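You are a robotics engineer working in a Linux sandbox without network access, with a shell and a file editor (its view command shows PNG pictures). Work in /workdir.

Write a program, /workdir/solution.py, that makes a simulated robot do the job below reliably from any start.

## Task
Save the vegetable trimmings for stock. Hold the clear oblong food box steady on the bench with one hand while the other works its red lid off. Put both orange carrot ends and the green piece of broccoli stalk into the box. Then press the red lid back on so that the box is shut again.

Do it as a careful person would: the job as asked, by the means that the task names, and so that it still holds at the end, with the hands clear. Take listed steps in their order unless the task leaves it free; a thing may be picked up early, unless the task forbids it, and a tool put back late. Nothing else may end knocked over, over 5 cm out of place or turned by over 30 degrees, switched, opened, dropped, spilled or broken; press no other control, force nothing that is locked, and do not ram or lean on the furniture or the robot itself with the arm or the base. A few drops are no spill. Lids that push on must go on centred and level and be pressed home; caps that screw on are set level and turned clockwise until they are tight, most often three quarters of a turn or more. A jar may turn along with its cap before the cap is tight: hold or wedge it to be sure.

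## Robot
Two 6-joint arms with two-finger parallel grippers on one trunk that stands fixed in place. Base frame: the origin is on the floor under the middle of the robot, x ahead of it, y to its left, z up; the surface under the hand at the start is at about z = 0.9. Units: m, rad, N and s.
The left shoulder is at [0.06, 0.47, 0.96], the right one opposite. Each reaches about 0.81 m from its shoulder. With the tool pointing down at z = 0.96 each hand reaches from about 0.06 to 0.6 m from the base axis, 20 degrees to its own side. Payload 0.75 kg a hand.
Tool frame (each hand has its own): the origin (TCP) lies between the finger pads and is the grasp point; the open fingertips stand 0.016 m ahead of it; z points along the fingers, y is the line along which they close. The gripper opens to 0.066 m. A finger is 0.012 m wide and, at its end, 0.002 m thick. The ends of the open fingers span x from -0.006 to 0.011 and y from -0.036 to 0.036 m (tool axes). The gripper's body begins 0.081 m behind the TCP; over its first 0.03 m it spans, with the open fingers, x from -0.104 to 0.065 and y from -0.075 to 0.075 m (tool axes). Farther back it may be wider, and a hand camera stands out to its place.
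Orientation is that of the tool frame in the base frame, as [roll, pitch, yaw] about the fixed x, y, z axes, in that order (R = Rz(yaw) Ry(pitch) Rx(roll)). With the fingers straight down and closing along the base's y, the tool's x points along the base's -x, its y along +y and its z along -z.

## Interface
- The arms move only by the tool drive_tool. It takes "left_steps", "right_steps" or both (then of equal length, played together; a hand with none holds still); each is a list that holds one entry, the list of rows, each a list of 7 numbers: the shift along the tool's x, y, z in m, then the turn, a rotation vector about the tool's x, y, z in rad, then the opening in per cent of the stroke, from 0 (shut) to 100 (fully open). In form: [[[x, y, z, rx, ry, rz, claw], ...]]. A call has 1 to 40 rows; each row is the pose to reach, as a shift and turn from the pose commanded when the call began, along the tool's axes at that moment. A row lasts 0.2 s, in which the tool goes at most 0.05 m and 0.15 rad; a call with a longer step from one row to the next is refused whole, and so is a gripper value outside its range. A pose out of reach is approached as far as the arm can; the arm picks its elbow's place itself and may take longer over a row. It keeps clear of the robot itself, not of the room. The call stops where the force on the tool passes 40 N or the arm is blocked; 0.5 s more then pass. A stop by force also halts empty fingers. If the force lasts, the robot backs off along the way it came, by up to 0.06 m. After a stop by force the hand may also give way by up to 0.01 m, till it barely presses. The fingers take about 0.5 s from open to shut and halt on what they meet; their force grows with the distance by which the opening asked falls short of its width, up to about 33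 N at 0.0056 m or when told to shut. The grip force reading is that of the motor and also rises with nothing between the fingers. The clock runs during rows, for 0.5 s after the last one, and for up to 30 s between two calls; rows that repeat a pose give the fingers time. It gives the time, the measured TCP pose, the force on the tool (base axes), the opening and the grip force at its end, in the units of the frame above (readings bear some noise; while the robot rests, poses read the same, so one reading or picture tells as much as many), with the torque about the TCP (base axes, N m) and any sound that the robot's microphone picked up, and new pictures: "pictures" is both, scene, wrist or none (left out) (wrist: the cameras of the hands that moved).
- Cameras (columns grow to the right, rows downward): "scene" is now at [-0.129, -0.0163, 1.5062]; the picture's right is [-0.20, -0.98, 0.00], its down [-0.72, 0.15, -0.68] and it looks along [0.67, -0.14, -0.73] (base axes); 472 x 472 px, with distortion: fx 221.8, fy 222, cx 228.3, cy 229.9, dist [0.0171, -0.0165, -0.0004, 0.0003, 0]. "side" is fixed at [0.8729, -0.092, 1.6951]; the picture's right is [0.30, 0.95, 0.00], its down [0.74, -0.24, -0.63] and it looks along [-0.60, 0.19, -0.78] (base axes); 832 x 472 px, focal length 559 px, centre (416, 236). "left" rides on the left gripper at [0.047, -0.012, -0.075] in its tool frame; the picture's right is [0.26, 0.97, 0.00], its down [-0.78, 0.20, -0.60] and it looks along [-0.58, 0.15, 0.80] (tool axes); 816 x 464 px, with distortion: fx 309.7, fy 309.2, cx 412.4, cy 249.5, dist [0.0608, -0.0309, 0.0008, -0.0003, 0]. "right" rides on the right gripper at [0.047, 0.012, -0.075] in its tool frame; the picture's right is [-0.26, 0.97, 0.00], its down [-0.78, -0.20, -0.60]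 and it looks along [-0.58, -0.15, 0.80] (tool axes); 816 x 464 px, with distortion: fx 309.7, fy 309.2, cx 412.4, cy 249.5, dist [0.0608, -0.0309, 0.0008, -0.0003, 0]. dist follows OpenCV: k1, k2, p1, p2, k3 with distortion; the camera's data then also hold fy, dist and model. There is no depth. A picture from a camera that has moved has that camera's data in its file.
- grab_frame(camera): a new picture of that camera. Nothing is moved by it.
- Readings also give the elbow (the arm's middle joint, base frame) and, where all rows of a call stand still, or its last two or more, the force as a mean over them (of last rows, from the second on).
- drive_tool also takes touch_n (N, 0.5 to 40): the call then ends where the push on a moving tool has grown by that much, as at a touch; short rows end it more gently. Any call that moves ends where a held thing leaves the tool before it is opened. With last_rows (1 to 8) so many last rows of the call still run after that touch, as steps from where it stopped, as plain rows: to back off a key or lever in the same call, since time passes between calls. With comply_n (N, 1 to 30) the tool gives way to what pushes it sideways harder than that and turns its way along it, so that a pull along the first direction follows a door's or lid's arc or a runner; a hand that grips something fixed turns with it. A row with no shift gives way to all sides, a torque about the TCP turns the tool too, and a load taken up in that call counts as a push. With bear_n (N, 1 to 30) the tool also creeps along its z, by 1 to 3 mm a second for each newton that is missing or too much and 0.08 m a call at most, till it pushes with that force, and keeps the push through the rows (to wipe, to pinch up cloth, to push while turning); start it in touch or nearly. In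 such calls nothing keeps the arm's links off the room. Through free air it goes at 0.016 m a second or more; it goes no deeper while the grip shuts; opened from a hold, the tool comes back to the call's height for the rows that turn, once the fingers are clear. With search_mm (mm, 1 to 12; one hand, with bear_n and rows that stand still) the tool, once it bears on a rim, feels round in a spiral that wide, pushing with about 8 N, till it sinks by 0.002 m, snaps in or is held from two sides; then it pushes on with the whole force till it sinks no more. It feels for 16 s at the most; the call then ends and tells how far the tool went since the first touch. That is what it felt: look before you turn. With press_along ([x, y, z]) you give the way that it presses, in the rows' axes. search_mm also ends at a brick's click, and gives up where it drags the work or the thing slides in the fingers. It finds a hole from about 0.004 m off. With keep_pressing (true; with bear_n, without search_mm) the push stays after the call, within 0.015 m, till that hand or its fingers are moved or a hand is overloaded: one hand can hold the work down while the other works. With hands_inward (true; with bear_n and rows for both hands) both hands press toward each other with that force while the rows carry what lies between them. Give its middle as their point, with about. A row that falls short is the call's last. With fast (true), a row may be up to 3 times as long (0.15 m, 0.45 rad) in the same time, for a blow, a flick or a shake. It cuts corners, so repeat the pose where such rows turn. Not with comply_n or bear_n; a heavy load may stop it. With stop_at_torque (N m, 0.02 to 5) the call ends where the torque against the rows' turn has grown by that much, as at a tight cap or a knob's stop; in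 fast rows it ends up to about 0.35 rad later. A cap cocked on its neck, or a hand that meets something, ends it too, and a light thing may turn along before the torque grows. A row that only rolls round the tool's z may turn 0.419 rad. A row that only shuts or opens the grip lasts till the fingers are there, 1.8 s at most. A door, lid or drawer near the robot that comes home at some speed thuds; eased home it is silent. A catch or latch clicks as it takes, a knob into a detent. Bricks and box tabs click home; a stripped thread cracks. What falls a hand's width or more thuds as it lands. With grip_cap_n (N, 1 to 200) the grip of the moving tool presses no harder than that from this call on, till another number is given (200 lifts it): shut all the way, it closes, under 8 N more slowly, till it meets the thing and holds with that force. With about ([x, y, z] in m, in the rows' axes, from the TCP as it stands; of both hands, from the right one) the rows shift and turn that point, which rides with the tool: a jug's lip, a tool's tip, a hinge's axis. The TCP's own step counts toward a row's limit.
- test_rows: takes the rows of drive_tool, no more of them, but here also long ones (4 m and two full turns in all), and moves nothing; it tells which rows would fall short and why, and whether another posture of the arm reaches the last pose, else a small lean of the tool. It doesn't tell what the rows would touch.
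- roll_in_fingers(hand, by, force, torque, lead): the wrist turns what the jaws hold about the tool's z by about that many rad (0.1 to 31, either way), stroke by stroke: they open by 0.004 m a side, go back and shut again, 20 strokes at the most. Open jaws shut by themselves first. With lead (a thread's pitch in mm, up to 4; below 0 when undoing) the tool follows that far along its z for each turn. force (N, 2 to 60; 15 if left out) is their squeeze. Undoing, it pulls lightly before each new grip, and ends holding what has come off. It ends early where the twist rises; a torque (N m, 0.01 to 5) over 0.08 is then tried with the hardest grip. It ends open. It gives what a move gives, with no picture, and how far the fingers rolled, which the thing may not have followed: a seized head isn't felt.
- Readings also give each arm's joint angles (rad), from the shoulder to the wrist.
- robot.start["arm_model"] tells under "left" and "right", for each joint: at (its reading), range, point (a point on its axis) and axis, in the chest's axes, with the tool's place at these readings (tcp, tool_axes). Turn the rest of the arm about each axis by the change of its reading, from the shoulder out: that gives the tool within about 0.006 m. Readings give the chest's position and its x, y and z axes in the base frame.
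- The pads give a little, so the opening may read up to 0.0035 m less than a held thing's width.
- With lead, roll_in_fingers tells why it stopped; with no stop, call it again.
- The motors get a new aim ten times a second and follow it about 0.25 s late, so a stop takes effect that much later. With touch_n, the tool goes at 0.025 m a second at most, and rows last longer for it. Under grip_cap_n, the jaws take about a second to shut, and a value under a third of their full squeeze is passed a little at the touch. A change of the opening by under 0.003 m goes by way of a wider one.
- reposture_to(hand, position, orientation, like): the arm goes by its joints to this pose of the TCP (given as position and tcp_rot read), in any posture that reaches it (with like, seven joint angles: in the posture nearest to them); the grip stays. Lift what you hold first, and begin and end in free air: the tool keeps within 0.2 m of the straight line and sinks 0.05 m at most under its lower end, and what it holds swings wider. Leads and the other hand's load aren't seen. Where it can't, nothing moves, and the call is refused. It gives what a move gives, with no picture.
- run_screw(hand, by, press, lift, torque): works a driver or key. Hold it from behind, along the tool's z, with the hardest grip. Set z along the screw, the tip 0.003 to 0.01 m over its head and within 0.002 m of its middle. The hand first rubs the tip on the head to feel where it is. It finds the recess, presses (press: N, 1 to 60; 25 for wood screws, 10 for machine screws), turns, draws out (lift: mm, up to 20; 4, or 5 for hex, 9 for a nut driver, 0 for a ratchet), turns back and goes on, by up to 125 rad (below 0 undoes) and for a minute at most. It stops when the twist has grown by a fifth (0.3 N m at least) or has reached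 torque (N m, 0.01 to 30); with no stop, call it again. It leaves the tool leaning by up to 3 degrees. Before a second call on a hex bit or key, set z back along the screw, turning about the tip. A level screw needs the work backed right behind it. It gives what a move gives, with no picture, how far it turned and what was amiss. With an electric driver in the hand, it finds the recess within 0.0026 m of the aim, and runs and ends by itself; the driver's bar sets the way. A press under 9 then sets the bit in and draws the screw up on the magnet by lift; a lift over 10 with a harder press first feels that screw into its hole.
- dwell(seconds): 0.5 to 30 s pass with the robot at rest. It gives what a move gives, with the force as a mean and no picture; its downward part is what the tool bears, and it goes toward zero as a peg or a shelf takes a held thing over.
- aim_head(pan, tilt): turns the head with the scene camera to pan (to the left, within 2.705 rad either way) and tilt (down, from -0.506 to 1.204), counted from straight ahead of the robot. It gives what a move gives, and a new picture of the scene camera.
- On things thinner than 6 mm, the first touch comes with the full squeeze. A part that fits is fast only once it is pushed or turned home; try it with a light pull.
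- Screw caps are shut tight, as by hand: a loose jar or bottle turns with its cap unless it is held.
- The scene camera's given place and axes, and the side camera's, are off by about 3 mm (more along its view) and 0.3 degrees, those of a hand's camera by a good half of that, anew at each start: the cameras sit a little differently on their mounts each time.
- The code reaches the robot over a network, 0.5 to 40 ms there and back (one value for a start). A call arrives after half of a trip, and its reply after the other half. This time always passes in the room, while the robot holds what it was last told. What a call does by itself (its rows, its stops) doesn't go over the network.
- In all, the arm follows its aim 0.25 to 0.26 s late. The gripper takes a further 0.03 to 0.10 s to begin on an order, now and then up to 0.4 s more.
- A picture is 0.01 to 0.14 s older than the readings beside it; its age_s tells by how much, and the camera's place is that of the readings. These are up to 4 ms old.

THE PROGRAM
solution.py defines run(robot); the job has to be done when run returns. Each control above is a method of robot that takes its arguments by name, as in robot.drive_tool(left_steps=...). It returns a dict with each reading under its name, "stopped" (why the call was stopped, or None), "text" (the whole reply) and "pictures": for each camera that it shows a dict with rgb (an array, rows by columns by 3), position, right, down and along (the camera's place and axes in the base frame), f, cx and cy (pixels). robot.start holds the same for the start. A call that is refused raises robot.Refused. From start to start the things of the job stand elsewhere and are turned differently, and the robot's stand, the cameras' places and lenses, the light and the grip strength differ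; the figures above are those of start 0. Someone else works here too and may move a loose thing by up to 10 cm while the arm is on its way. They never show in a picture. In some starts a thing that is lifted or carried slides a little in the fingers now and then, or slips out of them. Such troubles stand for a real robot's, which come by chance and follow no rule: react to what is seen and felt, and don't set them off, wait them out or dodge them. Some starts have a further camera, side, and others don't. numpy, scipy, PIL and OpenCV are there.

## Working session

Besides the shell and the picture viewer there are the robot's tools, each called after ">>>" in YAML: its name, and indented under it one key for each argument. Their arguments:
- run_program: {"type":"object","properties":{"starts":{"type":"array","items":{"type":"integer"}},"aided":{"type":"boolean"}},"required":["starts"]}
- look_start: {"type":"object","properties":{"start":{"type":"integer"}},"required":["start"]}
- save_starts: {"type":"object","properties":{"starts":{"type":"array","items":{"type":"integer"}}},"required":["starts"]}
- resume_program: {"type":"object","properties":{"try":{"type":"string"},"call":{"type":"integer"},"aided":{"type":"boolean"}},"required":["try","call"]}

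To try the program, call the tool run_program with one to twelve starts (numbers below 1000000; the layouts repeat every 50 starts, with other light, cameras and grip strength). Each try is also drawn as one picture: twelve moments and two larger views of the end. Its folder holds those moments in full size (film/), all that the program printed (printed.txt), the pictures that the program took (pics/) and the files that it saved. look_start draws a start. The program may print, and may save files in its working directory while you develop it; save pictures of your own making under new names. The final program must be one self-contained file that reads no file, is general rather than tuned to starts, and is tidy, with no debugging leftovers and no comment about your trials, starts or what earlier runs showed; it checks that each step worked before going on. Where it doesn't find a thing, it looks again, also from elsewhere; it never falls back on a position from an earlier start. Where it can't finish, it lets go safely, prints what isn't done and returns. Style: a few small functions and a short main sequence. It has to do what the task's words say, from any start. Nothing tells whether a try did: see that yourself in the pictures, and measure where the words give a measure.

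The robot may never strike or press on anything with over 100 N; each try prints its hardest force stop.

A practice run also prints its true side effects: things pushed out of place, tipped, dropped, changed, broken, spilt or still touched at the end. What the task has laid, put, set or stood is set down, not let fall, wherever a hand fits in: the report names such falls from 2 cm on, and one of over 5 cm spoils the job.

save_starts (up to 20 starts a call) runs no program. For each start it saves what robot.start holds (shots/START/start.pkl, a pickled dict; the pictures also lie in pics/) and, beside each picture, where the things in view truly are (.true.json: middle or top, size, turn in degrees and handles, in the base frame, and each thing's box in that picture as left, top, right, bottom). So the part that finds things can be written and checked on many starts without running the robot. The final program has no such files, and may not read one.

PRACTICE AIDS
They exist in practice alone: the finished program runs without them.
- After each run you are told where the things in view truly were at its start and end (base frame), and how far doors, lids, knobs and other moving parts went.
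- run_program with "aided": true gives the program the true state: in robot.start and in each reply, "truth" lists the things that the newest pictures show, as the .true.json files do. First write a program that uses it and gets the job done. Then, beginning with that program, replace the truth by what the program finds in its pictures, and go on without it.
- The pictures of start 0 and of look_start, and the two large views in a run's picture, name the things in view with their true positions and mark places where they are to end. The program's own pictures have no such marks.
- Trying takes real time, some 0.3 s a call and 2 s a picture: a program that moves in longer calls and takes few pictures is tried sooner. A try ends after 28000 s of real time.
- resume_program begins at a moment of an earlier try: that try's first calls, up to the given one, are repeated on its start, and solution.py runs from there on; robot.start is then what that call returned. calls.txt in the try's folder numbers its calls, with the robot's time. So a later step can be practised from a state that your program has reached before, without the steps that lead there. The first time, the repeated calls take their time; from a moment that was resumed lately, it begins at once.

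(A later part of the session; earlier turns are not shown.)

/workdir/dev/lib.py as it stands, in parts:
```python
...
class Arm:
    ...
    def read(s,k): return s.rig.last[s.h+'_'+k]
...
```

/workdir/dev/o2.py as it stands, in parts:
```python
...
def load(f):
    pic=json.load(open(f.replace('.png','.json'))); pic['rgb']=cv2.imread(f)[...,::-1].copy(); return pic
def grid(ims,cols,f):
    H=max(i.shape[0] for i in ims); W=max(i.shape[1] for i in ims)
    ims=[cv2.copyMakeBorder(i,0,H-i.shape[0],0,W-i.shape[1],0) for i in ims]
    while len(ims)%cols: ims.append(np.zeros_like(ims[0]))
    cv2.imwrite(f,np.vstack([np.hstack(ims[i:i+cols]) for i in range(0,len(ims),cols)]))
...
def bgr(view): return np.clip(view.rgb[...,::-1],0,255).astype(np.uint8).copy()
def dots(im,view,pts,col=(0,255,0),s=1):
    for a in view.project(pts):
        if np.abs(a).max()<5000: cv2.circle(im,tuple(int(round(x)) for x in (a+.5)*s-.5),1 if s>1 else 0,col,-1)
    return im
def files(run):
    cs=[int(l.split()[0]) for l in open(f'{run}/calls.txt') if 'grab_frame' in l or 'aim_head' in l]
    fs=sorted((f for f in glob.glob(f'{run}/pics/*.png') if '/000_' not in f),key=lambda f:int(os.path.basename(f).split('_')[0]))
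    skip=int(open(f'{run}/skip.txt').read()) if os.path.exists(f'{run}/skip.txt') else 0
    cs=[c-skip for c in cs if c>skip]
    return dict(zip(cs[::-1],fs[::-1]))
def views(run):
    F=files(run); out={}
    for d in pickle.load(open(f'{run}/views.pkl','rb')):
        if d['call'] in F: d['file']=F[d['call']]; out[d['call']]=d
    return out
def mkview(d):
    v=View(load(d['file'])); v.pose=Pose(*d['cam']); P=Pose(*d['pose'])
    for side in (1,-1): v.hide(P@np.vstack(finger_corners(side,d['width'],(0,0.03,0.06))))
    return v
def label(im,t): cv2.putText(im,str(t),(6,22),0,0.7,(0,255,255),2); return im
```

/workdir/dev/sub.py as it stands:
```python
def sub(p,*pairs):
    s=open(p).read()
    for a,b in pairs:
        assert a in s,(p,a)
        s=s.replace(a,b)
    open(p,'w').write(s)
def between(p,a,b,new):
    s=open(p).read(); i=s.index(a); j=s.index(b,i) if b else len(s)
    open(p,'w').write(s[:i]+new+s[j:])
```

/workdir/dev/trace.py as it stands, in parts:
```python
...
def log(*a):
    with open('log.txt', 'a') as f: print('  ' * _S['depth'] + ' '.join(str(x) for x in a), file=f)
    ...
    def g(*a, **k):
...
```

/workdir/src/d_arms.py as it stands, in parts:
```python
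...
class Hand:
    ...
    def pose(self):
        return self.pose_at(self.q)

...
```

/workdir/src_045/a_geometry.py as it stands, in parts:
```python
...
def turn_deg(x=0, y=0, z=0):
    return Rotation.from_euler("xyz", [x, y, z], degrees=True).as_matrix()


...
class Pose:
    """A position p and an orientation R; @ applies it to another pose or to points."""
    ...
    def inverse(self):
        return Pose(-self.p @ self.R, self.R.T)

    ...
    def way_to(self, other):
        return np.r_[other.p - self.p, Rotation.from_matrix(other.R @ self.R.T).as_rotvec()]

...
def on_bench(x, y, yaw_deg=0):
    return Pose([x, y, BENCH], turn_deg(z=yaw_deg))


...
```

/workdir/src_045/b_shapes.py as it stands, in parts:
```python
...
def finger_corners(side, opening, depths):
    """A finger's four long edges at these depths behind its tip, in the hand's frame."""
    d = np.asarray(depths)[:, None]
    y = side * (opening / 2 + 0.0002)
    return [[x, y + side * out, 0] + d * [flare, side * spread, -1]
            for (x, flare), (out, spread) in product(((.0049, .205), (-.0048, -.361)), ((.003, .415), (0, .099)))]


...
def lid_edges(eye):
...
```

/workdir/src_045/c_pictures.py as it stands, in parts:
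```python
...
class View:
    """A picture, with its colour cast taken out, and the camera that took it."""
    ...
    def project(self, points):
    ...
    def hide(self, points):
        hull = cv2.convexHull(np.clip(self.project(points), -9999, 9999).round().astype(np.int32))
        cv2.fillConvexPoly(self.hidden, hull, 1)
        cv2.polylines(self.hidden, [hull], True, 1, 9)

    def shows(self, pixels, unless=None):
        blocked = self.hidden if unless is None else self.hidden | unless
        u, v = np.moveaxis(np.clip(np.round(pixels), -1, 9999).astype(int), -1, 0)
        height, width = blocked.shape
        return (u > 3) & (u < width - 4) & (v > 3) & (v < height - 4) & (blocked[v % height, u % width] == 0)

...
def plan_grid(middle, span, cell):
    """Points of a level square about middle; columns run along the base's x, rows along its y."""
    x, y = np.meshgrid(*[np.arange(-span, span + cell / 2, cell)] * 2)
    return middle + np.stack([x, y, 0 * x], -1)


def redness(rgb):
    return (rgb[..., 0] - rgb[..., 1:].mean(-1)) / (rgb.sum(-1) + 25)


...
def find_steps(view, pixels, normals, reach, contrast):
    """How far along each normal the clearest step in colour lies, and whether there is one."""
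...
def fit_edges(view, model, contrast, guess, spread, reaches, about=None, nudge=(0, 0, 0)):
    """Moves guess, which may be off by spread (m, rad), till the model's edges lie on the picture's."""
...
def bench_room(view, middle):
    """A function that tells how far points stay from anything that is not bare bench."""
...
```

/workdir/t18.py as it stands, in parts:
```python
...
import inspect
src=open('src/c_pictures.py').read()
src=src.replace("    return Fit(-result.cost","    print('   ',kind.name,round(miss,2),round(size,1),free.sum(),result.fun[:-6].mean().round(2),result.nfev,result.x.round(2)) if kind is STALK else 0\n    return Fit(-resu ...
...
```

```bash
cd /workdir; grep -n "TROUBLE\|^>\|^  >" runs/049_start215/log.txt | head -70; echo; grep -n "TROUBLE\|^>\|^  >\|\*\*" runs/049_start204/log.txt | head -90
```

```text
1:> find_box 
30:> open_box 
31:  > clear_the_way 
50:  > hold_box left, 1
66:  > pinch_lid right, [-39.3 -43.5  -4.7] y-180.0 t25.0
76:    !! TROUBLE the lid is not where it should be
77:> let_go 
83:> open_box 
84:  > clear_the_way 
93:  > hold_box left, 1
109:  > pinch_lid right, [-39.3 -43.5  -4.7] y-180.0 t25.0
119:    !! TROUBLE the lid is not where it should be
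120:> let_go 
125:> open_box 
126:  > clear_the_way 
136:  > hold_box left, 1
152:  > pinch_lid right, [-39.3 -43.5  -4.7] y-180.0 t25.0
162:    !! TROUBLE the lid is not where it should be
163:> let_go 
169:> open_box 
170:  > clear_the_way 
180:  > hold_box left, 1
196:  > pinch_lid right, [-39.3 -43.5  -4.7] y-180.0 t25.0
207:    !! TROUBLE the lid is not where it should be
208:> let_go 
214:> open_box 
215:  > clear_the_way 
224:  > hold_box left, 1
240:  > pinch_lid right, [-39.3 -43.5  -4.7] y-180.0 t25.0
251:    !! TROUBLE the lid is not where it should be
252:> let_go 
257:> open_box 
258:  > clear_the_way 
267:  > hold_box left, 1
283:  > pinch_lid right, [-39.3 -43.5  -4.7] y-180.0 t25.0
294:    !! TROUBLE the lid is not where it should be
295:> let_go 
300:> open_box 
301:  > clear_the_way 
311:  > hold_box left, 1
327:  > pinch_lid right, [-39.3 -43.5  -4.7] y-180.0 t25.0
337:    !! TROUBLE the lid is not where it should be
338:> let_go 
343:> open_box 
344:  > clear_the_way 
362:  !! TROUBLE there is no free place for the lid
363:> let_go 

1:> find_box 
31:> open_box 
32:  > clear_the_way 
51:  > hold_box left, -1
67:  > pinch_lid right, [-39.3  43.5  -4.7] y-180.0 t25.0
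85:     [62] **  ['heard: pop']
87:  > park_lid right, [  59.  -246.9  927. ] y-85.2 t0.0, [-39.3  43.5  -4.7] y-180.0 t25.0
104:> fill_box 
105:  > take_stock 
122:  > put_in_box , in[] out[car [422.9  84.  900.1] y-0.0 t0.0, car [ 575.6 -113.2  900.1] y0.0 t0.0, bro [500.8  98.2 900. ] y-13.1 t0.0], car [422.9  84.  900.1] y-0.0 t0.0, [2.3 2.3 5.1] y-135.0 t36.0
140:  > take_stock 
147:  > put_in_box , in[car [344.  -88.3 900.1] y0.0 t0.0] out[car [ 575.9 -113.2  900.1] y0.0 t0.0, bro [500.7  98.1 900. ] y-13.0 t0.0], car [ 575.9 -113.2  900.1] y0.0 t0.0, [1.6 1.6 4.5] y45.0 t24.0
158:         [119] ** stopped in row 8 (right hand): the held thing left the tool; the commanded pose is now the measured one []
159:      !! TROUBLE a move was stopped in row 8 (right hand): the held thing left the tool; the commanded pose is now the measured one
160:> let_go 
165:> fill_box 
166:  > take_stock 
173:  > put_in_box , in[car [344.7 -88.6 900.1] y0.0 t0.0] out[car [ 583.8 -105.3  900.1] y0.0 t0.0, bro [500.8  98.2 900. ] y-13.1 t0.0], car [ 583.8 -105.3  900.1] y0.0 t0.0, [2.4 1.4 4.7] y-150.0 t30.0
184:         [137] ** stopped in row 8 (right hand): the held thing left the tool; the commanded pose is now the measured one []
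185:      !! TROUBLE a move was stopped in row 8 (right hand): the held thing left the tool; the commanded pose is now the measured one
186:> let_go 
190:> fill_box 
191:  > take_stock 
198:  > put_in_box , in[car [344.4 -88.8 900.1] y0.0 t0.0] out[car [ 586.7 -106.8  900.1] y0.0 t0.0, bro [500.7  98.1 900. ] y-13.1 t0.0], car [ 586.7 -106.8  900.1] y0.0 t0.0, [2.4 1.4 4.7] y-150.0 t30.0
216:  > take_stock 
223:  > move_aside , in[car [ 350.2 -162.1  900.2] y0.0 t0.0, car [344.4 -88.5 900.2] y0.0 t0.0] out[bro [501.6  98.2 900. ] y-12.7 t0.0], bro [501.6  98.2 900. ] y-12.7 t0.0
237:  > take_stock 
244:  > put_in_box , in[car [ 349.6 -161.8  900.1] y0.0 t0.0, car [343.9 -88.4 900.2] y0.0 t0.0] out[bro [440.1  38.5 899.9] y-131.3 t0.0], bro [440.1  38.5 899.9] y-131.3 t0.0, [-2.6  0.9  4.7] y-20.0 t30.0
262:  > take_stock 
269:> shut_box 
270:  > take_loose_lid_off 
280:      !! TROUBLE the lid is not where it should be
281:> let_go 
284:> shut_box 
285:  > take_loose_lid_off 
289:  > lay_lid_on 
296:      !! TROUBLE the lid is not where it should be
297:> let_go 
300:> shut_box 
301:  > take_loose_lid_off 
311:      !! TROUBLE the lid is not where it should be
312:> let_go 
315:> shut_box 
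316:  > take_loose_lid_off 
322:  > lay_lid_on 
329:      !! TROUBLE the lid is not where it should be
330:> let_go 
333:> shut_box 
334:  > take_loose_lid_off 
340:  > lay_lid_on 
347:      !! TROUBLE the lid is not where it should be
348:> let_go 
351:> shut_box 
352:  > take_loose_lid_off 
362:      !! TROUBLE the lid is not where it should be
363:> let_go 
366:> shut_box 
367:  > take_loose_lid_off 
373:  > lay_lid_on 
380:      !! TROUBLE the lid is not where it should be
381:> let_go 
384:> shut_box 
385:  > take_loose_lid_off 
395:      !! TROUBLE the lid is not where it should be
396:> let_go 
```

```bash
cd /workdir; sed -n 31,104p runs/049_start204/log.txt | cut -c1-200; sed -n 262,332p runs/049_start204/log.txt | cut -c1-200
```

```text
> open_box 
  > clear_the_way 
    > take_stock 
      [24] look right
      = fit_lid [ 358.8 -127.3  968.9] y-90.9 t0.3 
      > slide_box , [ 313.7 -147.   900. ] y-85.4 t0.0
        [27] go right [ 315. -157.  963.] off [0.2 0.5 4.2] [ 0.6 -0.4  0.2] q [1.93 0.43 0.94 2.13] w 0.03
        [28] jaws right 0 {'force': 10, 'rows': 7} -> 0.0116 9.0
        [29] go right [ 273. -178.  967.] off [-2.   0.2 -0.1] [ 0.1 -0.2  0.5] q [2.08 0.46 0.95 2.02] w 0.0113
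        [30] jaws right 0.0203 {} -> 0.0204 0.1
        [31] go right [ 271. -200. 1012.] off [-0.5  0.   0.2] [-0.2 -0.1  0. ] q [2.   0.44 1.13 2.04] w 0.0204
           [33] TRUE foo [ 313 -140  930] y-84 t0 | car [ 574 -110  908] y153 t0 | bro [499 100 909] y-18 t0 | car [421  86 908] y-92 t0 | lid [ 313 -140  959] y-84 t0
        [33] look right
        = fit_lid [ 311.5 -142.6  968. ] y-85.2 t0.3 
      = slide_box  
      = trimmings_in car [ 582.1 -115.4  900.3] y0.0 t0.0 
      = trimmings_in car [422.8  84.2 900.1] y-0.0 t0.0, car [ 575.9 -113.2  900.1] y0.0 t0.0, bro [501.8  98.1 900. ] y-12.7 t0.0 
    = take_stock in[] out[car [422.8  84.2 900.1] y-0.0 t0.0, car [ 575.9 -113.2  900.1] y0.0 t0.0, bro [501.8  98.1 900. ] y-12.7 t0.0] 
  = clear_the_way in[] out[car [422.8  84.2 900.1] y-0.0 t0.0, car [ 575.9 -113.2  900.1] y0.0 t0.0, bro [501.8  98.1 900. ] y-12.7 t0.0], -1 
  = parking_place [  59.  -246.9  927. ] y-85.2 t0.0 
  > hold_box left, -1
    [36] go left [ 343.    4. 1005.] off [-16.5  -5.8  -7.5] [ 1.8  0.8 -1.8] q [ 1.54  1.05  1.02 -1.61] w 0.0659
    [38] look left
    = fit_lid [ 311.6 -142.2  967.3] y-84.4 t0.7 
    [39] go left [326. -47. 937.] off [-0.5 -0.2 -0.4] [-0.2 -0.   0.3] q [ 1.54  1.18  0.83 -1.75] w 0.0659
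    [40] look left
    = fit_lid [ 311.3 -140.2  968.3] y-84.7 t0.6 
    [41] go left [321. -61. 926.] off [ 0.5 -0.5 -0.4] [-0.2 -0.1 -0.1] q [ 1.5   1.19  0.82 -1.75] w 0.0659
    [42] look left
    = fit_lid [ 311.3 -140.   968.3] y-84.7 t0.7 
    [43] go left [318. -73. 918.] off [-0.8 -0.6  0. ] [0.  0.1 0.1] q [ 1.47  1.19  0.79 -1.73] w 0.0659
    [44] look left
    = fit_lid [ 311.2 -139.7  968.4] y-84.7 t0.9 
    [45] go left [314. -86. 907.] off [ 0.9  0.6 -0.1] [ 0.1  0.2 -0.1] q [ 1.43  1.19  0.78 -1.73] w 0.0659
    [46] jaws left 0.0515, 3 {'rows': 8} -> 0.0657 3.0
    [47] jaws left 0.0515, 14 {'rows': 8} -> 0.065 13.4
  > pinch_lid right, [-39.3  43.5  -4.7] y-180.0 t25.0
       [49] TRUE foo [ 312 -143  930] y-84 t0 | car [ 574 -110  908] y153 t0 | bro [499 100 909] y-18 t0 | car [421  86 908] y-92 t0 | lid [ 312 -143  959] y-84 t0
    [49] look right
    = fit_lid [ 309.4 -145.7  968.8] y-84.7 t0.8 
    [50] go right [ 350. -119. 1001.] off [-0.2  0.6  0.5] [-0.  -0.2 -0.3] q [1.62 0.4  1.12 2.11] w 0.03
    [51] look right
    = fit_lid [ 309.5 -145.7  968.8] y-84.8 t0.8 
    [52] go right [ 350. -110.  981.] off [ 0.1 -0.1 -0.4] [0.1 0.4 0.2] q [1.64 0.42 1.08 2.09] w 0.03
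    [53] look right
    = fit_lid [ 309.4 -145.8  969.1] y-84.9 t0.9 
    [54] go right [ 349. -103.  965.] off [ 1.4 -0.7  3.4] [ 0.3 -0.3 -0.2] q [1.65 0.41 1.02 2.1 ] w 0.0302
    [55] jaws right 0 {'force': 5, 'rows': 8} -> 0.0141 3.0
    [56] jaws right 0 {} -> 0.0108 30.0
  [57] shove [ 349.4 -101.4  968. ] y95.7 t25.4 [-7.6, -6.6, 0.2] 0.0643
  [58] shove [ 349.2 -101.6  968.1] y95.7 t25.1 [-10.4, -8.7, -1.4] 0.0643
  [59] shove [ 349.1 -101.9  968.1] y95.6 t24.6 [-11.0, -11.8, -5.1] 0.0641
  [60] shove [ 349.3 -101.7  968.1] y95.6 t24.3 [-12.4, -12.3, -6.5] 0.0641
  [61] shove [ 350.4 -101.1  968.5] y95.5 t23.9 [-14.7, -13.0, -9.2] 0.0641
     [62] **  ['heard: pop']
  [62] shove [351.  -99.8 972.5] y95.5 t24.1 [-10.3, -11.3, -6.7] 0.064
  > park_lid right, [  59.  -246.9  927. ] y-85.2 t0.0, [-39.3  43.5  -4.7] y-180.0 t25.0
    [63] go right [ 351. -100.  979.] off [ 0.  -0.5  0.1] [ 0.1 -0.3 -0. ] q [1.6  0.4  1.08 2.12] w 0.0106
    [64] go right [ 351. -100.  993.] off [0.2 0.1 1.1] [ 0.2 -0.3 -0. ] q [1.57 0.39 1.12 2.14] w 0.0106
    [65] go right [ 351. -100. 1014.] off [-0.2 -0.1  1. ] [ 0.2 -0.4  0. ] q [1.52 0.38 1.17 2.16] w 0.0106
       [66] TRUE foo [ 314 -144  930] y-83 t0 | car [ 574 -110  908] y153 t0 | bro [499 100 909] y-18 t0 | car [421  86 908] y-92 t0 | lid [ 315 -143 1005] y-83 t1
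    [66] look right
    = fit_lid [ 311.9 -145.1 1013.8] y-84.3 t0.2 
    = grip_on_lid [-40.6  43.3   1.1] y-179.8 t24.7 
       [69] TRUE foo [ 314 -145  930] y-83 t0 | car [ 574 -110  908] y153 t0 | bro [499 100 909] y-18 t0 | car [421  86 908] y-92 t0 | lid [  63 -248  941] y-84 t1
    [69] look right
    = fit_lid [  59.4 -246.8  947.6] y-85.0 t0.2 
    = grip_on_lid [-40.5  43.2   1.2] y-180.0 t24.6 
    [70] go right [  99. -203.  927.] off [-1.2  0.2 -1.5] [0.  0.2 0.3] q [2.51 0.19 0.7  2.75] w 0.0106
    [71] jaws right 0.0196 {} -> 0.0197 0.1
    [72] go right [  98. -224.  971.] off [-0.4  0.1 -0.9] [0.2 0.2 0. ] q [2.45 0.19 0.91 2.75] w 0.0197
  [73] jaws left 0.0728 {} -> 0.0659 0.1
  [74] go left [327. -49. 935.] off [-0.   0.8  5.1] [-0.3 -0.   0.1] q [ 1.52  1.17  0.84 -1.74] w 0.0659
> fill_box 
  > take_stock 
       [203] TRUE foo [ 360 -123  930] y-90 t0 | car [ 350 -157  912] y115 t0 | bro [ 350 -123  913] y-1 t0 | car [342 -87 912] y-135 t0 | lid [  62 -249  851] y-84 t0
    [203] look right
    = fit_box [ 357.6 -125.9  899.3] y-90.8 t0.4 
    = trimmings_in bro [ 351.7 -126.1  898.1] y-1.1 t0.0, car [ 350.3 -161.8  900. ] y0.0 t0.0, car [344.5 -88.1 900. ] y0.0 t0.0 
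    = trimmings_in bro [ 355.7 -126.1  899.8] y-1.5 t0.0, car [ 354.8 -161.6  899.9] y0.0 t0.0, car [345.7 -89.5 899.9] y0.0 t0.0 
  = take_stock in[bro [ 351.7 -126.1  898.1] y-1.1 t0.0, car [ 350.3 -161.8  900. ] y0.0 t0.0, car [344.5 -88.1 900. ] y0.0 t0.0] out[] 
> shut_box 
  > take_loose_lid_off 
    = spot_lid [  33.4 -229.6  945.2] y-80.9 t45.2 
    [210] look right
    = fit_lid  
    [212] look right
    = fit_lid [  38.2 -268.7  941.4] y-82.7 t33.0 
    = parking_place [ 369.6 -335.9  927. ] y-90.8 t0.0 
    > pinch_lid right, [-39.  -44.5  -6. ] y-173.1 t28.9, 0.05
      [216] look right
      = fit_lid  
      !! TROUBLE the lid is not where it should be
> let_go 
  [217] jaws right 0.039 {} -> 0.0391 0.1
  [219] jaws left 0.0749 {} -> 0.0659 0.1
> shut_box 
  > take_loose_lid_off 
    = spot_lid [  32.8 -230.2  944.1] y-82.7 t44.7 
    [222] look right
    = fit_lid [  53.3 -257.6  918.7] y-84.7 t33.8 
  > lay_lid_on 
    [224] look right
    = fit_box [ 356.5 -125.9  899.8] y-90.3 t0.4 
    = trimmings_in bro [ 356.7 -127.2  899.8] y-3.8 t0.0, car [ 354.3 -160.6  899.9] y-0.0 t0.0, car [345.7 -89.7 899.9] y0.0 t0.0 
    > pinch_lid right, [-39.  -44.5  -6. ] y-173.1 t28.9, 0.03
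      [228] look right
      = fit_lid  
      !! TROUBLE the lid is not where it should be
> let_go 
  [229] jaws right 0.039 {} -> 0.0391 0.1
  [231] jaws left 0.0749 {} -> 0.0659 0.0
> shut_box 
  > take_loose_lid_off 
    = spot_lid [  42.2 -227.2  950.1] y-80.8 t21.2 
    [236] look right
    = fit_lid  
    [238] look right
    = fit_lid [  40.7 -267.4  941.5] y-83.7 t34.0 
    = parking_place [ 370.3 -335.9  927. ] y-90.3 t0.0 
    > pinch_lid right, [-39.  -44.5  -6. ] y-173.1 t28.9, 0.05
      [242] look right
      = fit_lid  
      !! TROUBLE the lid is not where it should be
> let_go 
  [243] jaws right 0.039 {} -> 0.0391 0.0
  [245] jaws left 0.0749 {} -> 0.0659 0.1
> shut_box 
  > take_loose_lid_off 
    = spot_lid [  41.3 -229.4  942.9] y-84.7 t17.5 
    [248] look right
    = fit_lid  
    [250] look right
    = fit_lid [  42.  -266.1  935.7] y-83.3 t32.4 
  > lay_lid_on 
    [252] look right
    = fit_box [ 356.6 -125.5  900.1] y-90.4 t0.3 
    = trimmings_in bro [ 357.1 -126.5  899.9] y-1.9 t0.0, car [ 353.7 -161.8  900. ] y0.0 t0.0, car [345.7 -89.7 899.9] y0.0 t0.0 
    > pinch_lid right, [-39.  -44.5  -6. ] y-173.1 t28.9, 0.03
      [256] look right
      = fit_lid  
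      !! TROUBLE the lid is not where it should be
> let_go 
  [257] jaws right 0.039 {} -> 0.0391 0.1
  [259] jaws left 0.0749 {} -> 0.0659 0.0
```

```bash
cd /workdir; ls runs/049_start212 runs/049_start212/pics | head -30; cat show.py; cat dev/o2.py; python3 show.py v/a.png 2 1 049_start212:50,52 049_start215:50,52
```

```text
runs/049_start212:
calls.txt
film
film.png
log.txt
moves.pkl
pics
printed.txt
solution.py
state_find_box_0.pkl
state_open_box_21.pkl
views.pkl

runs/049_start212/pics:
000_left.json
000_left.png
000_right.json
000_right.png
000_scene.json
000_scene.png
000_side.json
000_side.png
002_scene.json
002_scene.png
004_right.json
004_right.png
006_right.json
006_right.png
009_right.json
009_right.png
exec(open('/workdir/dev/o2.py').read())
# show.py out cols scale run:call ...
ims=[]
for a in sys.argv[4:]:
    r,cs=a.split(':'); r=glob.glob(f'runs/{r}')[0]; V=views(r)
    for c in cs.split(','):
        f=files(r)[int(c)]
        v=mkview(V[int(c)]) if int(c) in V else View(load(f)); im=bgr(v)
        for k in(CARROT,STALK):
            for th in find_things(v,k,BENCH): dots(im,v,th.pose@k.points,(255,0,0))
        d=V.get(int(c))
        if d and d['box'] and not d['shut']: dots(im,v,Pose(*d['box'])@box_edges(0)[0],(0,0,255))
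        sc=float(sys.argv[3]); ims.append(label(cv2.resize(im,None,fx=sc,fy=sc,interpolation=cv2.INTER_AREA if sc<1 else cv2.INTER_CUBIC),r[5:]+' '+c))
grid(ims,int(sys.argv[2]),sys.argv[1])
import json,sys,glob,os,pickle,time
exec(''.join(open('/workdir/src/'+f).read() for f in sorted(os.listdir('/workdir/src')) if f.endswith('.py')))
np.set_printoptions(precision=4, suppress=True, linewidth=170)
def load(f):
    pic=json.load(open(f.replace('.png','.json'))); pic['rgb']=cv2.imread(f)[...,::-1].copy(); return pic
def grid(ims,cols,f):
    H=max(i.shape[0] for i in ims); W=max(i.shape[1] for i in ims)
    ims=[cv2.copyMakeBorder(i,0,H-i.shape[0],0,W-i.shape[1],0) for i in ims]
    while len(ims)%cols: ims.append(np.zeros_like(ims[0]))
    cv2.imwrite(f,np.vstack([np.hstack(ims[i:i+cols]) for i in range(0,len(ims),cols)]))
def TRUE(s):
    out={}
    for f in glob.glob(f'/workdir/shots/{s}/pics/*.true.json'):
        for t in json.load(open(f))['things']: out[(t['name'],tuple(t.get('centre',t.get('top',[0,0,0]))))]=t
    return list(out.values())
def bgr(view): return np.clip(view.rgb[...,::-1],0,255).astype(np.uint8).copy()
def dots(im,view,pts,col=(0,255,0),s=1):
    for a in view.project(pts):
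        if np.abs(a).max()<5000: cv2.circle(im,tuple(int(round(x)) for x in (a+.5)*s-.5),1 if s>1 else 0,col,-1)
    return im
def files(run):
    cs=[int(l.split()[0]) for l in open(f'{run}/calls.txt') if 'grab_frame' in l or 'aim_head' in l]
    fs=sorted((f for f in glob.glob(f'{run}/pics/*.png') if '/000_' not in f),key=lambda f:int(os.path.basename(f).split('_')[0]))
    skip=int(open(f'{run}/skip.txt').read()) if os.path.exists(f'{run}/skip.txt') else 0
    cs=[c-skip for c in cs if c>skip]
    return dict(zip(cs[::-1],fs[::-1]))
def views(run):
    F=files(run); out={}
    for d in pickle.load(open(f'{run}/views.pkl','rb')):
        if d['call'] in F: d['file']=F[d['call']]; out[d['call']]=d
    return out
def mkview(d):
    v=View(load(d['file'])); v.pose=Pose(*d['cam']); P=Pose(*d['pose'])
    for side in (1,-1): v.hide(P@np.vstack(finger_corners(side,d['width'],(0,0.03,0.06))))
    return v
def label(im,t): cv2.putText(im,str(t),(6,22),0,0.7,(0,255,255),2); return im
```

View /workdir/v/a.png

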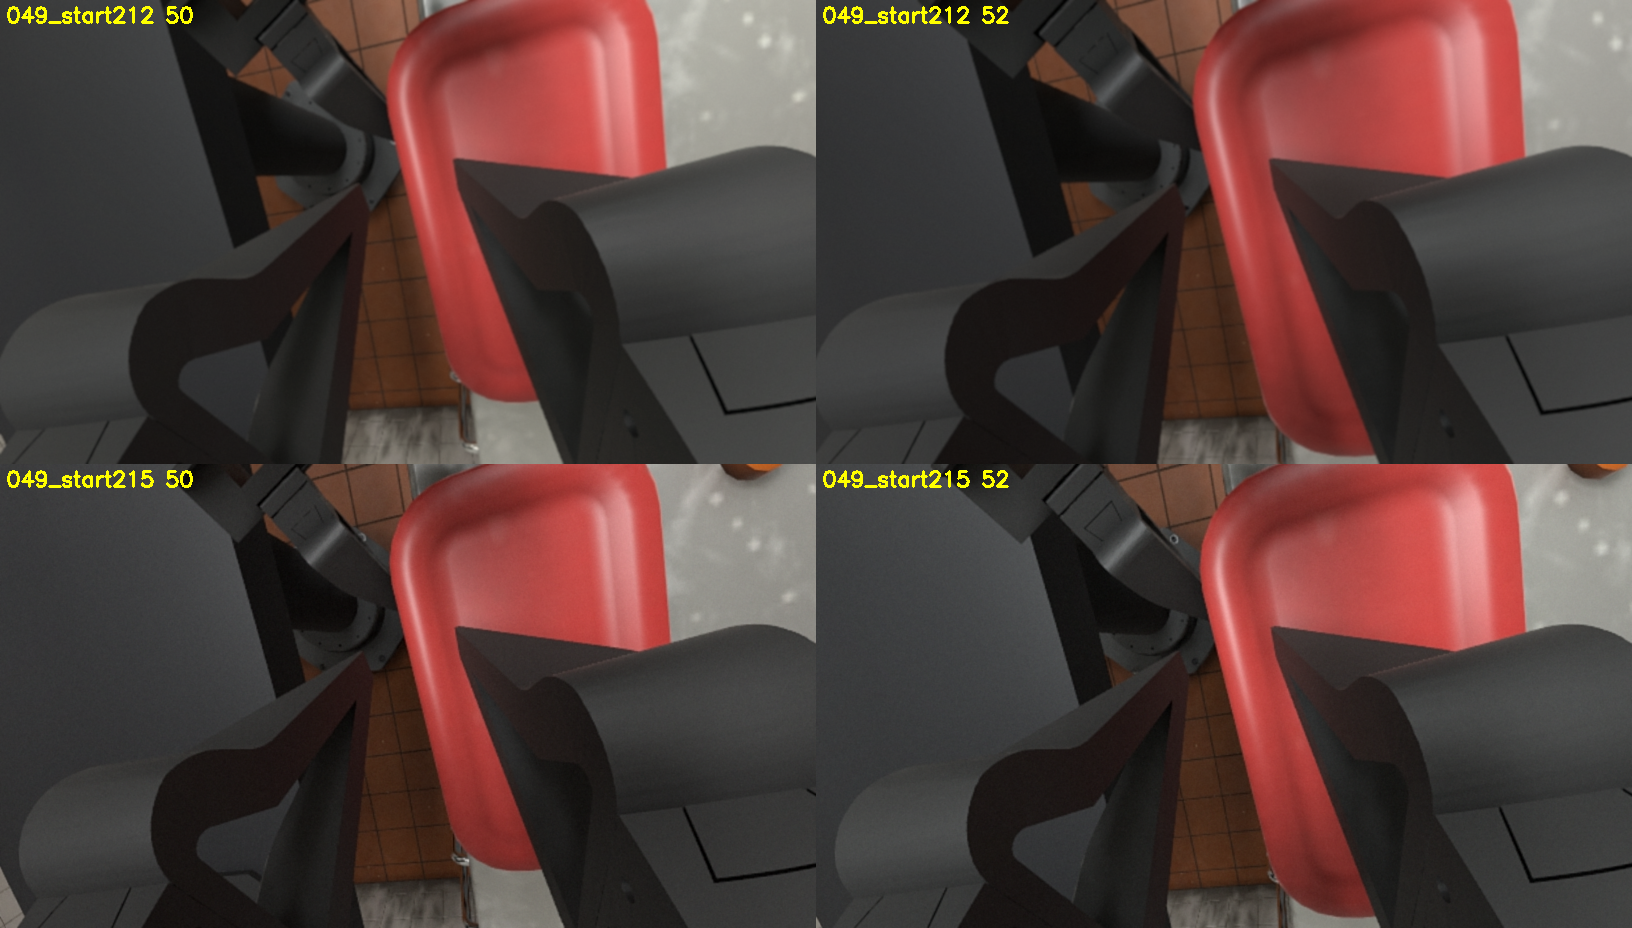

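```bash
cd /workdir; grep -n "scene" runs/049_start204/calls.txt | head -5; cat > t39.py <<'E'
exec(open('/workdir/dev/o2.py').read())
import inspect
r=sys.argv[1]; c=int(sys.argv[2]); f=files(r)[c]; v=View(load(f))
box=on_bench(float(sys.argv[3]),float(sys.argv[4]))
room=bench_room(v,box); g=plan_grid(box.p,0.5,0.005); R=room(g.reshape(-1,3)).reshape(201,201)
im=bgr(v); pts=g[R>0.004]; im2=im.copy(); dots(im2,v,pts,(0,255,0))
grid([cv2.resize(i,None,fx=1.6,fy=1.6) for i in (im,im2)],2,'v/a.png')
E
python3 t39.py runs/049_start204 35 0.3115 -0.1426
```

```text
(no output)
```

View /workdir/v/a.png

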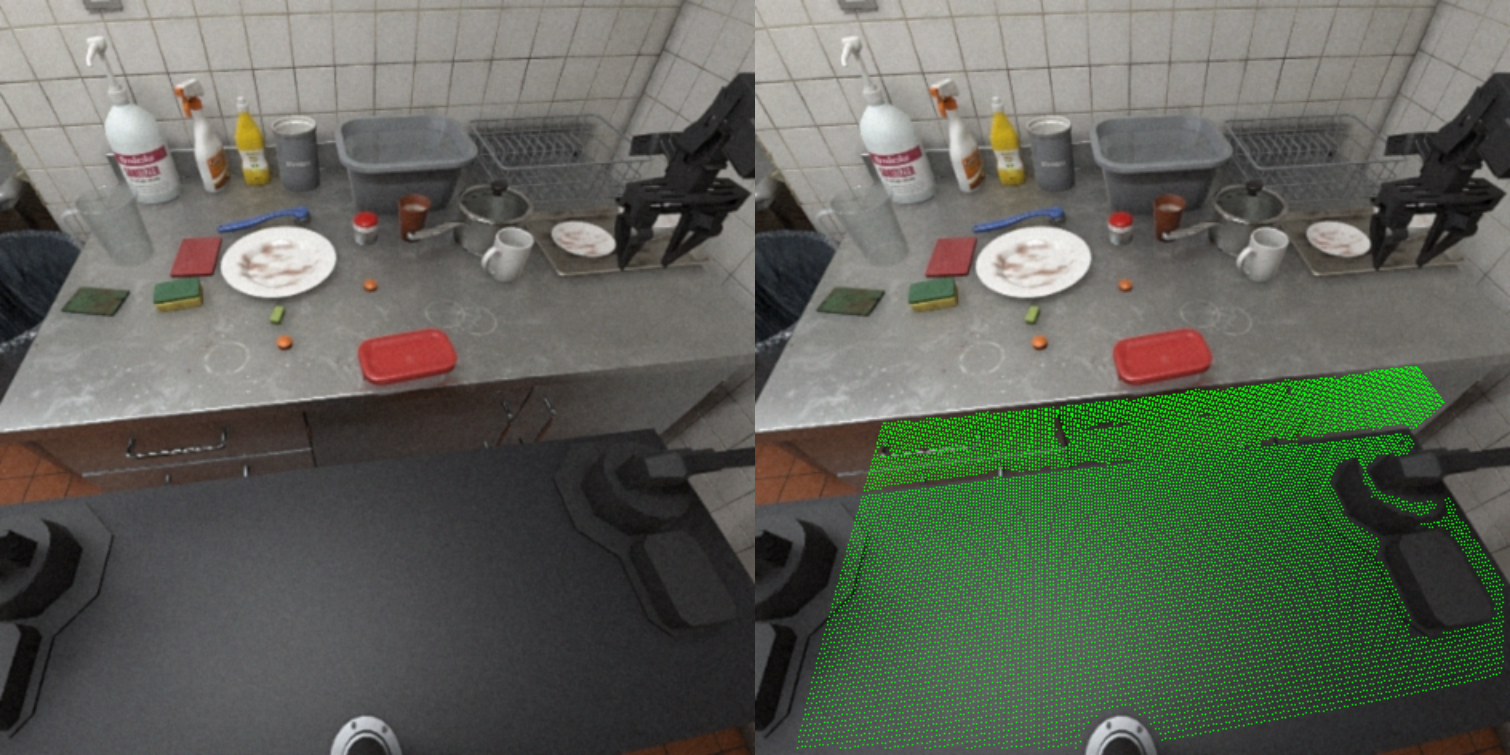

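```bash
cd /workdir; cat > t40.py <<'E'
exec(open('/workdir/dev/o2.py').read())
import re as _re
old=redness
def new(rgb):
    r,g,b=np.moveaxis(rgb,-1,0)
    return (r-g-np.abs(g-b))/(r+g+b+25)
def fit2(view, guess, about, tilt_spread):
    spread, reaches = [0.005] * 3 + [tilt_spread] * 2 + [0.05], (16, 10, 6, 4, 3, 3)
    starts = [(guess, nudge * 0.005) for nudge in np.vstack([np.zeros(3), np.eye(3), -np.eye(3)])]
    return max((fit_edges(view, lid_edges, leaves_red, start, spread, reaches, about, nudge) for start, nudge in starts), key=lambda fit: fit.hits)
rows=[]
for r in sum([sorted(glob.glob(p)) for p in sys.argv[1:]],[]):
    V=views(r); L=open(r+'/log.txt').read().split('\n'); n=0
    for i,l in enumerate(L[:-2]):
        m=_re.match(r'\s*\[(\d+)\] look',l)
        if not m or 'fit_lid' not in L[i+1] or int(m[1]) not in V: continue
        d=V[int(m[1])]; v=mkview(d)
        mm=_re.search(r'\[(.*)\] y(\S+) t(\S+)',L[i+1])
        if mm: g=Pose(np.array(mm[1].split(),float)/1000,turn_deg(z=float(mm[2])))
        else: g=Pose(*d['lid'])
        n+=1
        if n>45: break
        out=[]
        for f in (old,new):
            redness=f; out.append(fit2(v,g,Pose(*d['pose']).p,0.05 if mm and float(mm[3])>1.5 else 0.01))
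        a,b=out; w=a.pose.way_to(b.pose)
        rows.append((a.hits,b.hits,a.share,b.share,np.linalg.norm(w[:3])*1000,np.degrees(np.linalg.norm(w[3:]))))
        if b.share<0.7 or a.share<0.7 or rows[-1][4]>1.0: print(r[5:],m[1],d['hand'],np.round(rows[-1],2))
R=np.array(rows); print(len(R),'mean',R.mean(0),'p5',np.percentile(R,5,axis=0),'p95',np.percentile(R,95,axis=0))
E
export OMP_NUM_THREADS=1; (python3 t40.py 'runs/049_start21[25]' runs/049_start222 > /tmp/a.txt &  python3 t40.py 'runs/045_start20*' 'runs/045_start21*'  > /tmp/b.txt; wait); cat /tmp/a.txt /tmp/b.txt
```

```text
049_start212 52 right [44.   62.    0.47  0.67  0.05  0.09]
049_start212 81 right [44.   62.    0.47  0.67  0.02  0.03]
049_start212 110 right [41.   62.    0.45  0.67  0.02  0.02]
049_start212 157 right [45.   63.    0.49  0.68  0.05  0.08]
049_start215 52 right [43.   63.    0.46  0.67  0.05  0.05]
049_start215 81 right [41.   65.    0.44  0.7   0.08  0.09]
049_start215 110 right [46.   64.    0.48  0.67  0.02  0.03]
049_start215 137 right [47.   69.    0.68  1.    0.18  0.18]
049_start215 139 right [46.   66.    0.48  0.69  0.05  0.03]
049_start222 183 right [50.   50.    0.68  0.67  0.02  0.02]
119 mean [79.0504 82.1681  0.893   0.9314  0.0355  0.026 ] p5 [45.     47.9     0.4837  0.6837  0.0043  0.0035] p95 [128.1    130.3      1.       1.       0.0966   0.0906]
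045_start201 149 right [51.   51.    0.64  0.64  0.03  0.04]
045_start203 207 right [50.   50.    0.64  0.64  0.07  0.06]
045_start203 210 right [49.   48.    0.66  0.65  0.03  0.03]
045_start207 61 right [68.   68.    0.66  0.66  0.02  0.01]
045_start208 167 right [52.   52.    0.64  0.64  0.04  0.05]
045_start208 170 right [51.   51.    0.67  0.67  0.06  0.07]
045_start211 43 right [60.   60.    0.71  0.7   0.01  0.01]
045_start211 148 right [34.   34.    0.43  0.43  0.03  0.04]
045_start211 151 right [45.   52.    0.63  0.72  0.3   0.21]
045_start213 55 right [68.   68.    0.67  0.67  0.01  0.01]
201 mean [87.01   87.209   0.9155  0.9178  0.0333  0.0247] p5 [45.     47.      0.7294  0.7222  0.0037  0.0038] p95 [135.     135.       1.       1.       0.1214   0.062 ]
```

```bash
cd /workdir; python3 - <<'E'
import sys; sys.path.insert(0,'dev')
from sub import sub
sub('src/c_pictures.py',('''    return (rgb[..., 0] - rgb[..., 1:].mean(-1)) / (rgb.sum(-1) + 25)
''','''    """High for red, low for grey and also for brown or orange."""
    r, g, b = np.moveaxis(rgb, -1, 0)
    return (r - g - np.abs(g - b)) / (r + g + b + 25)
'''))
E
cat > t41.py <<'E'
exec(open('/workdir/dev/o2.py').read())
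import re as _re
ims=[]
for a in sys.argv[1:]:
    r,c=a.split(':'); r='runs/'+r; c=int(c); d=views(r)[c]; v=mkview(d)
    L=open(r+'/log.txt').read().split('\n'); i=[i for i,l in enumerate(L) if l.strip().startswith('[%d] look'%c)][0]
    mm=_re.search(r'\[(.*)\] y(\S+) t(\S+)',L[i+1]); print(L[i+1])
    g=Pose(np.array(mm[1].split(),float)/1000,turn_deg(z=float(mm[2]))) if mm else Pose(*d['lid'])
    f=fit_edges(v,lid_edges,leaves_red,g,[.005]*3+[.08,.08,.05],(16,10,6,4,3,3),Pose(*d['pose']).p); pose=f.pose; print(f.hits,f.share)
    points,tangents,outward=lid_edges(pose.inverse()@v.pose.p); pixels=v.project(pose@points)
    along,out=(v.project(pose@(points+1e-4*way))-pixels for way in (tangents,outward))
    n=along[:,::-1]*[1,-1]/(np.linalg.norm(along,axis=1,keepdims=True)+1e-12); n*=np.sign((n*out).sum(1,keepdims=True))
    off,found=find_steps(v,pixels,n,3,leaves_red); im=bgr(v); sh=v.shows(pixels)
    for p,o,fo,s in zip(pixels,off,found,sh):
        if s: cv2.circle(im,tuple(p.round().astype(int)),2,(0,255,0) if fo and abs(o)<1.2 else (0,255,255) if fo else (255,0,0),-1)
    ims.append(label(im,a))
grid(ims,2,'v/a.png')
E
python3 t41.py 049_start212:52 045_start211:148 045_start201:149 045_start207:61
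```

```text
    = fit_lid  
62 0.6666666666666666
    = fit_lid [ 378.5 -455.4 1016.9] y-91.7 t15.8 
38 0.48717948717948717
    = fit_lid [ 318.5 -440.7 1016.6] y-90.0 t11.7 
42 0.5
    = fit_lid [ 350.8 -174.6  969.3] y-90.7 t0.2 
68 0.6666666666666666
```

View /workdir/v/a.png

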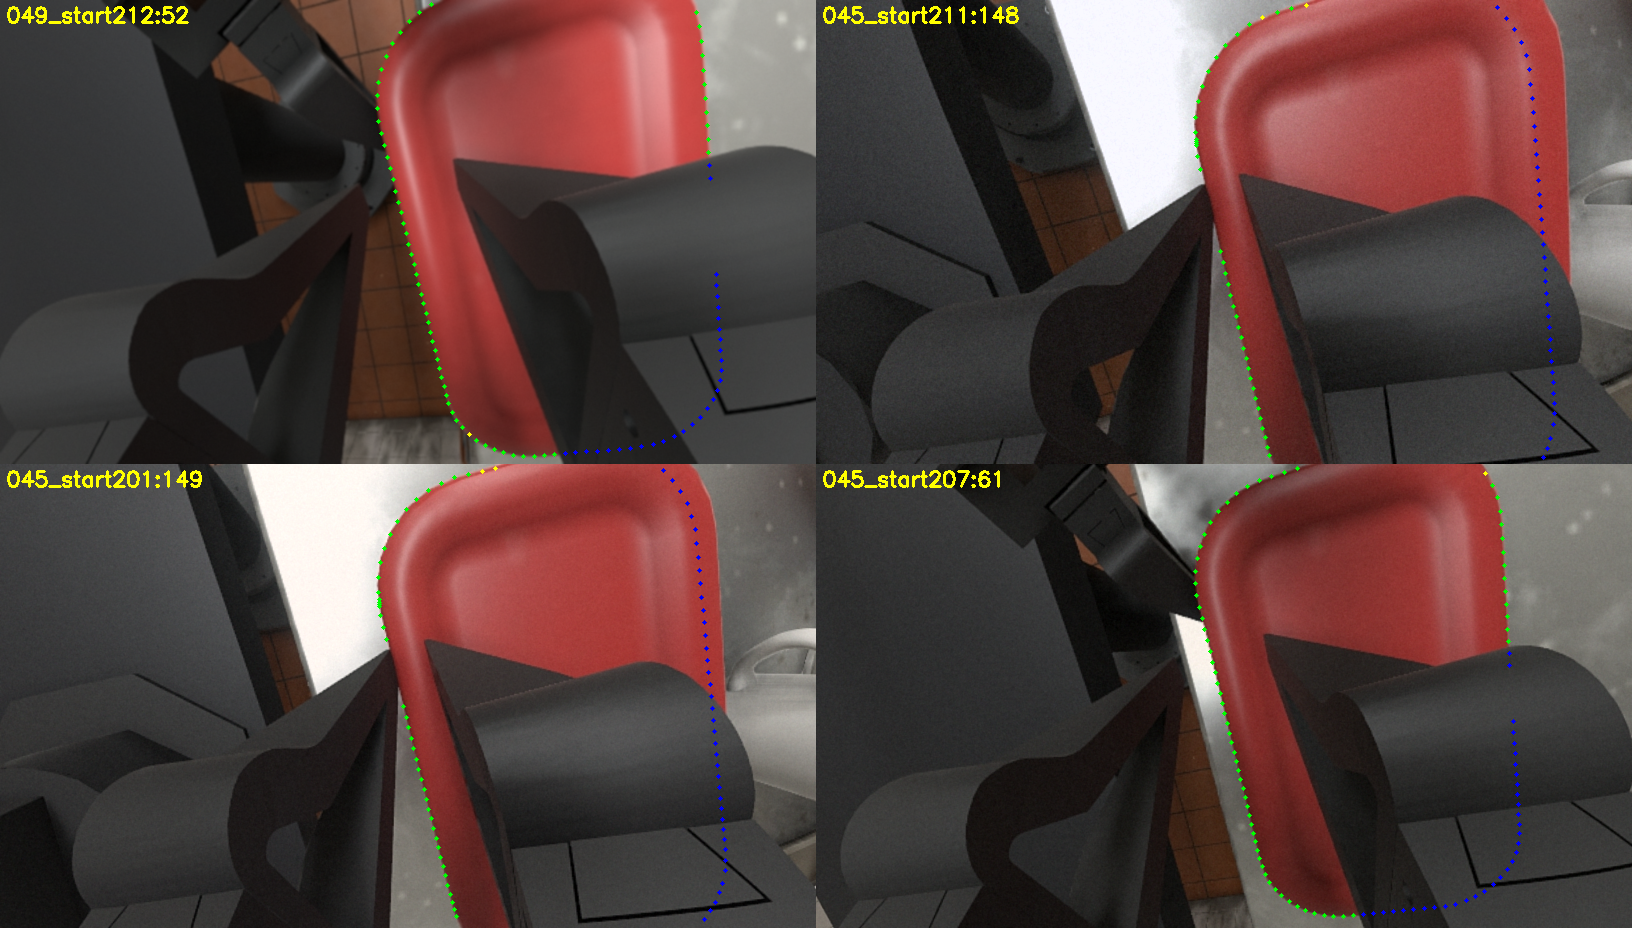

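```bash
cd /workdir; cat > t42.py <<'E'
exec(open('/workdir/dev/o2.py').read())
ims=[]
for a in sys.argv[1:]:
    r,c=a.split(':'); d=views('runs/'+r)[int(c)]; v=View(load(d['file'])); v.pose=Pose(*d['cam']); P=Pose(*d['pose']); im=bgr(v)
    for depths,col in (((0,.03,.06),(0,255,0)),((0,.03,.06,.07),(0,255,255)),((0,.03,.06,.08),(255,0,255))):
        v.hidden[:]=0
        for side in (1,-1): v.hide(P@np.vstack(finger_corners(side,d['width'],depths)))
        cv2.drawContours(im,cv2.findContours(v.hidden,cv2.RETR_LIST,cv2.CHAIN_APPROX_NONE)[0],-1,col,1)
    ims.append(label(im,a))
grid(ims,2,'v/a.png')
E
python3 t42.py 049_start212:52 045_start211:148 049_start212:43 049_start212:32
```

```text
(no output)
```

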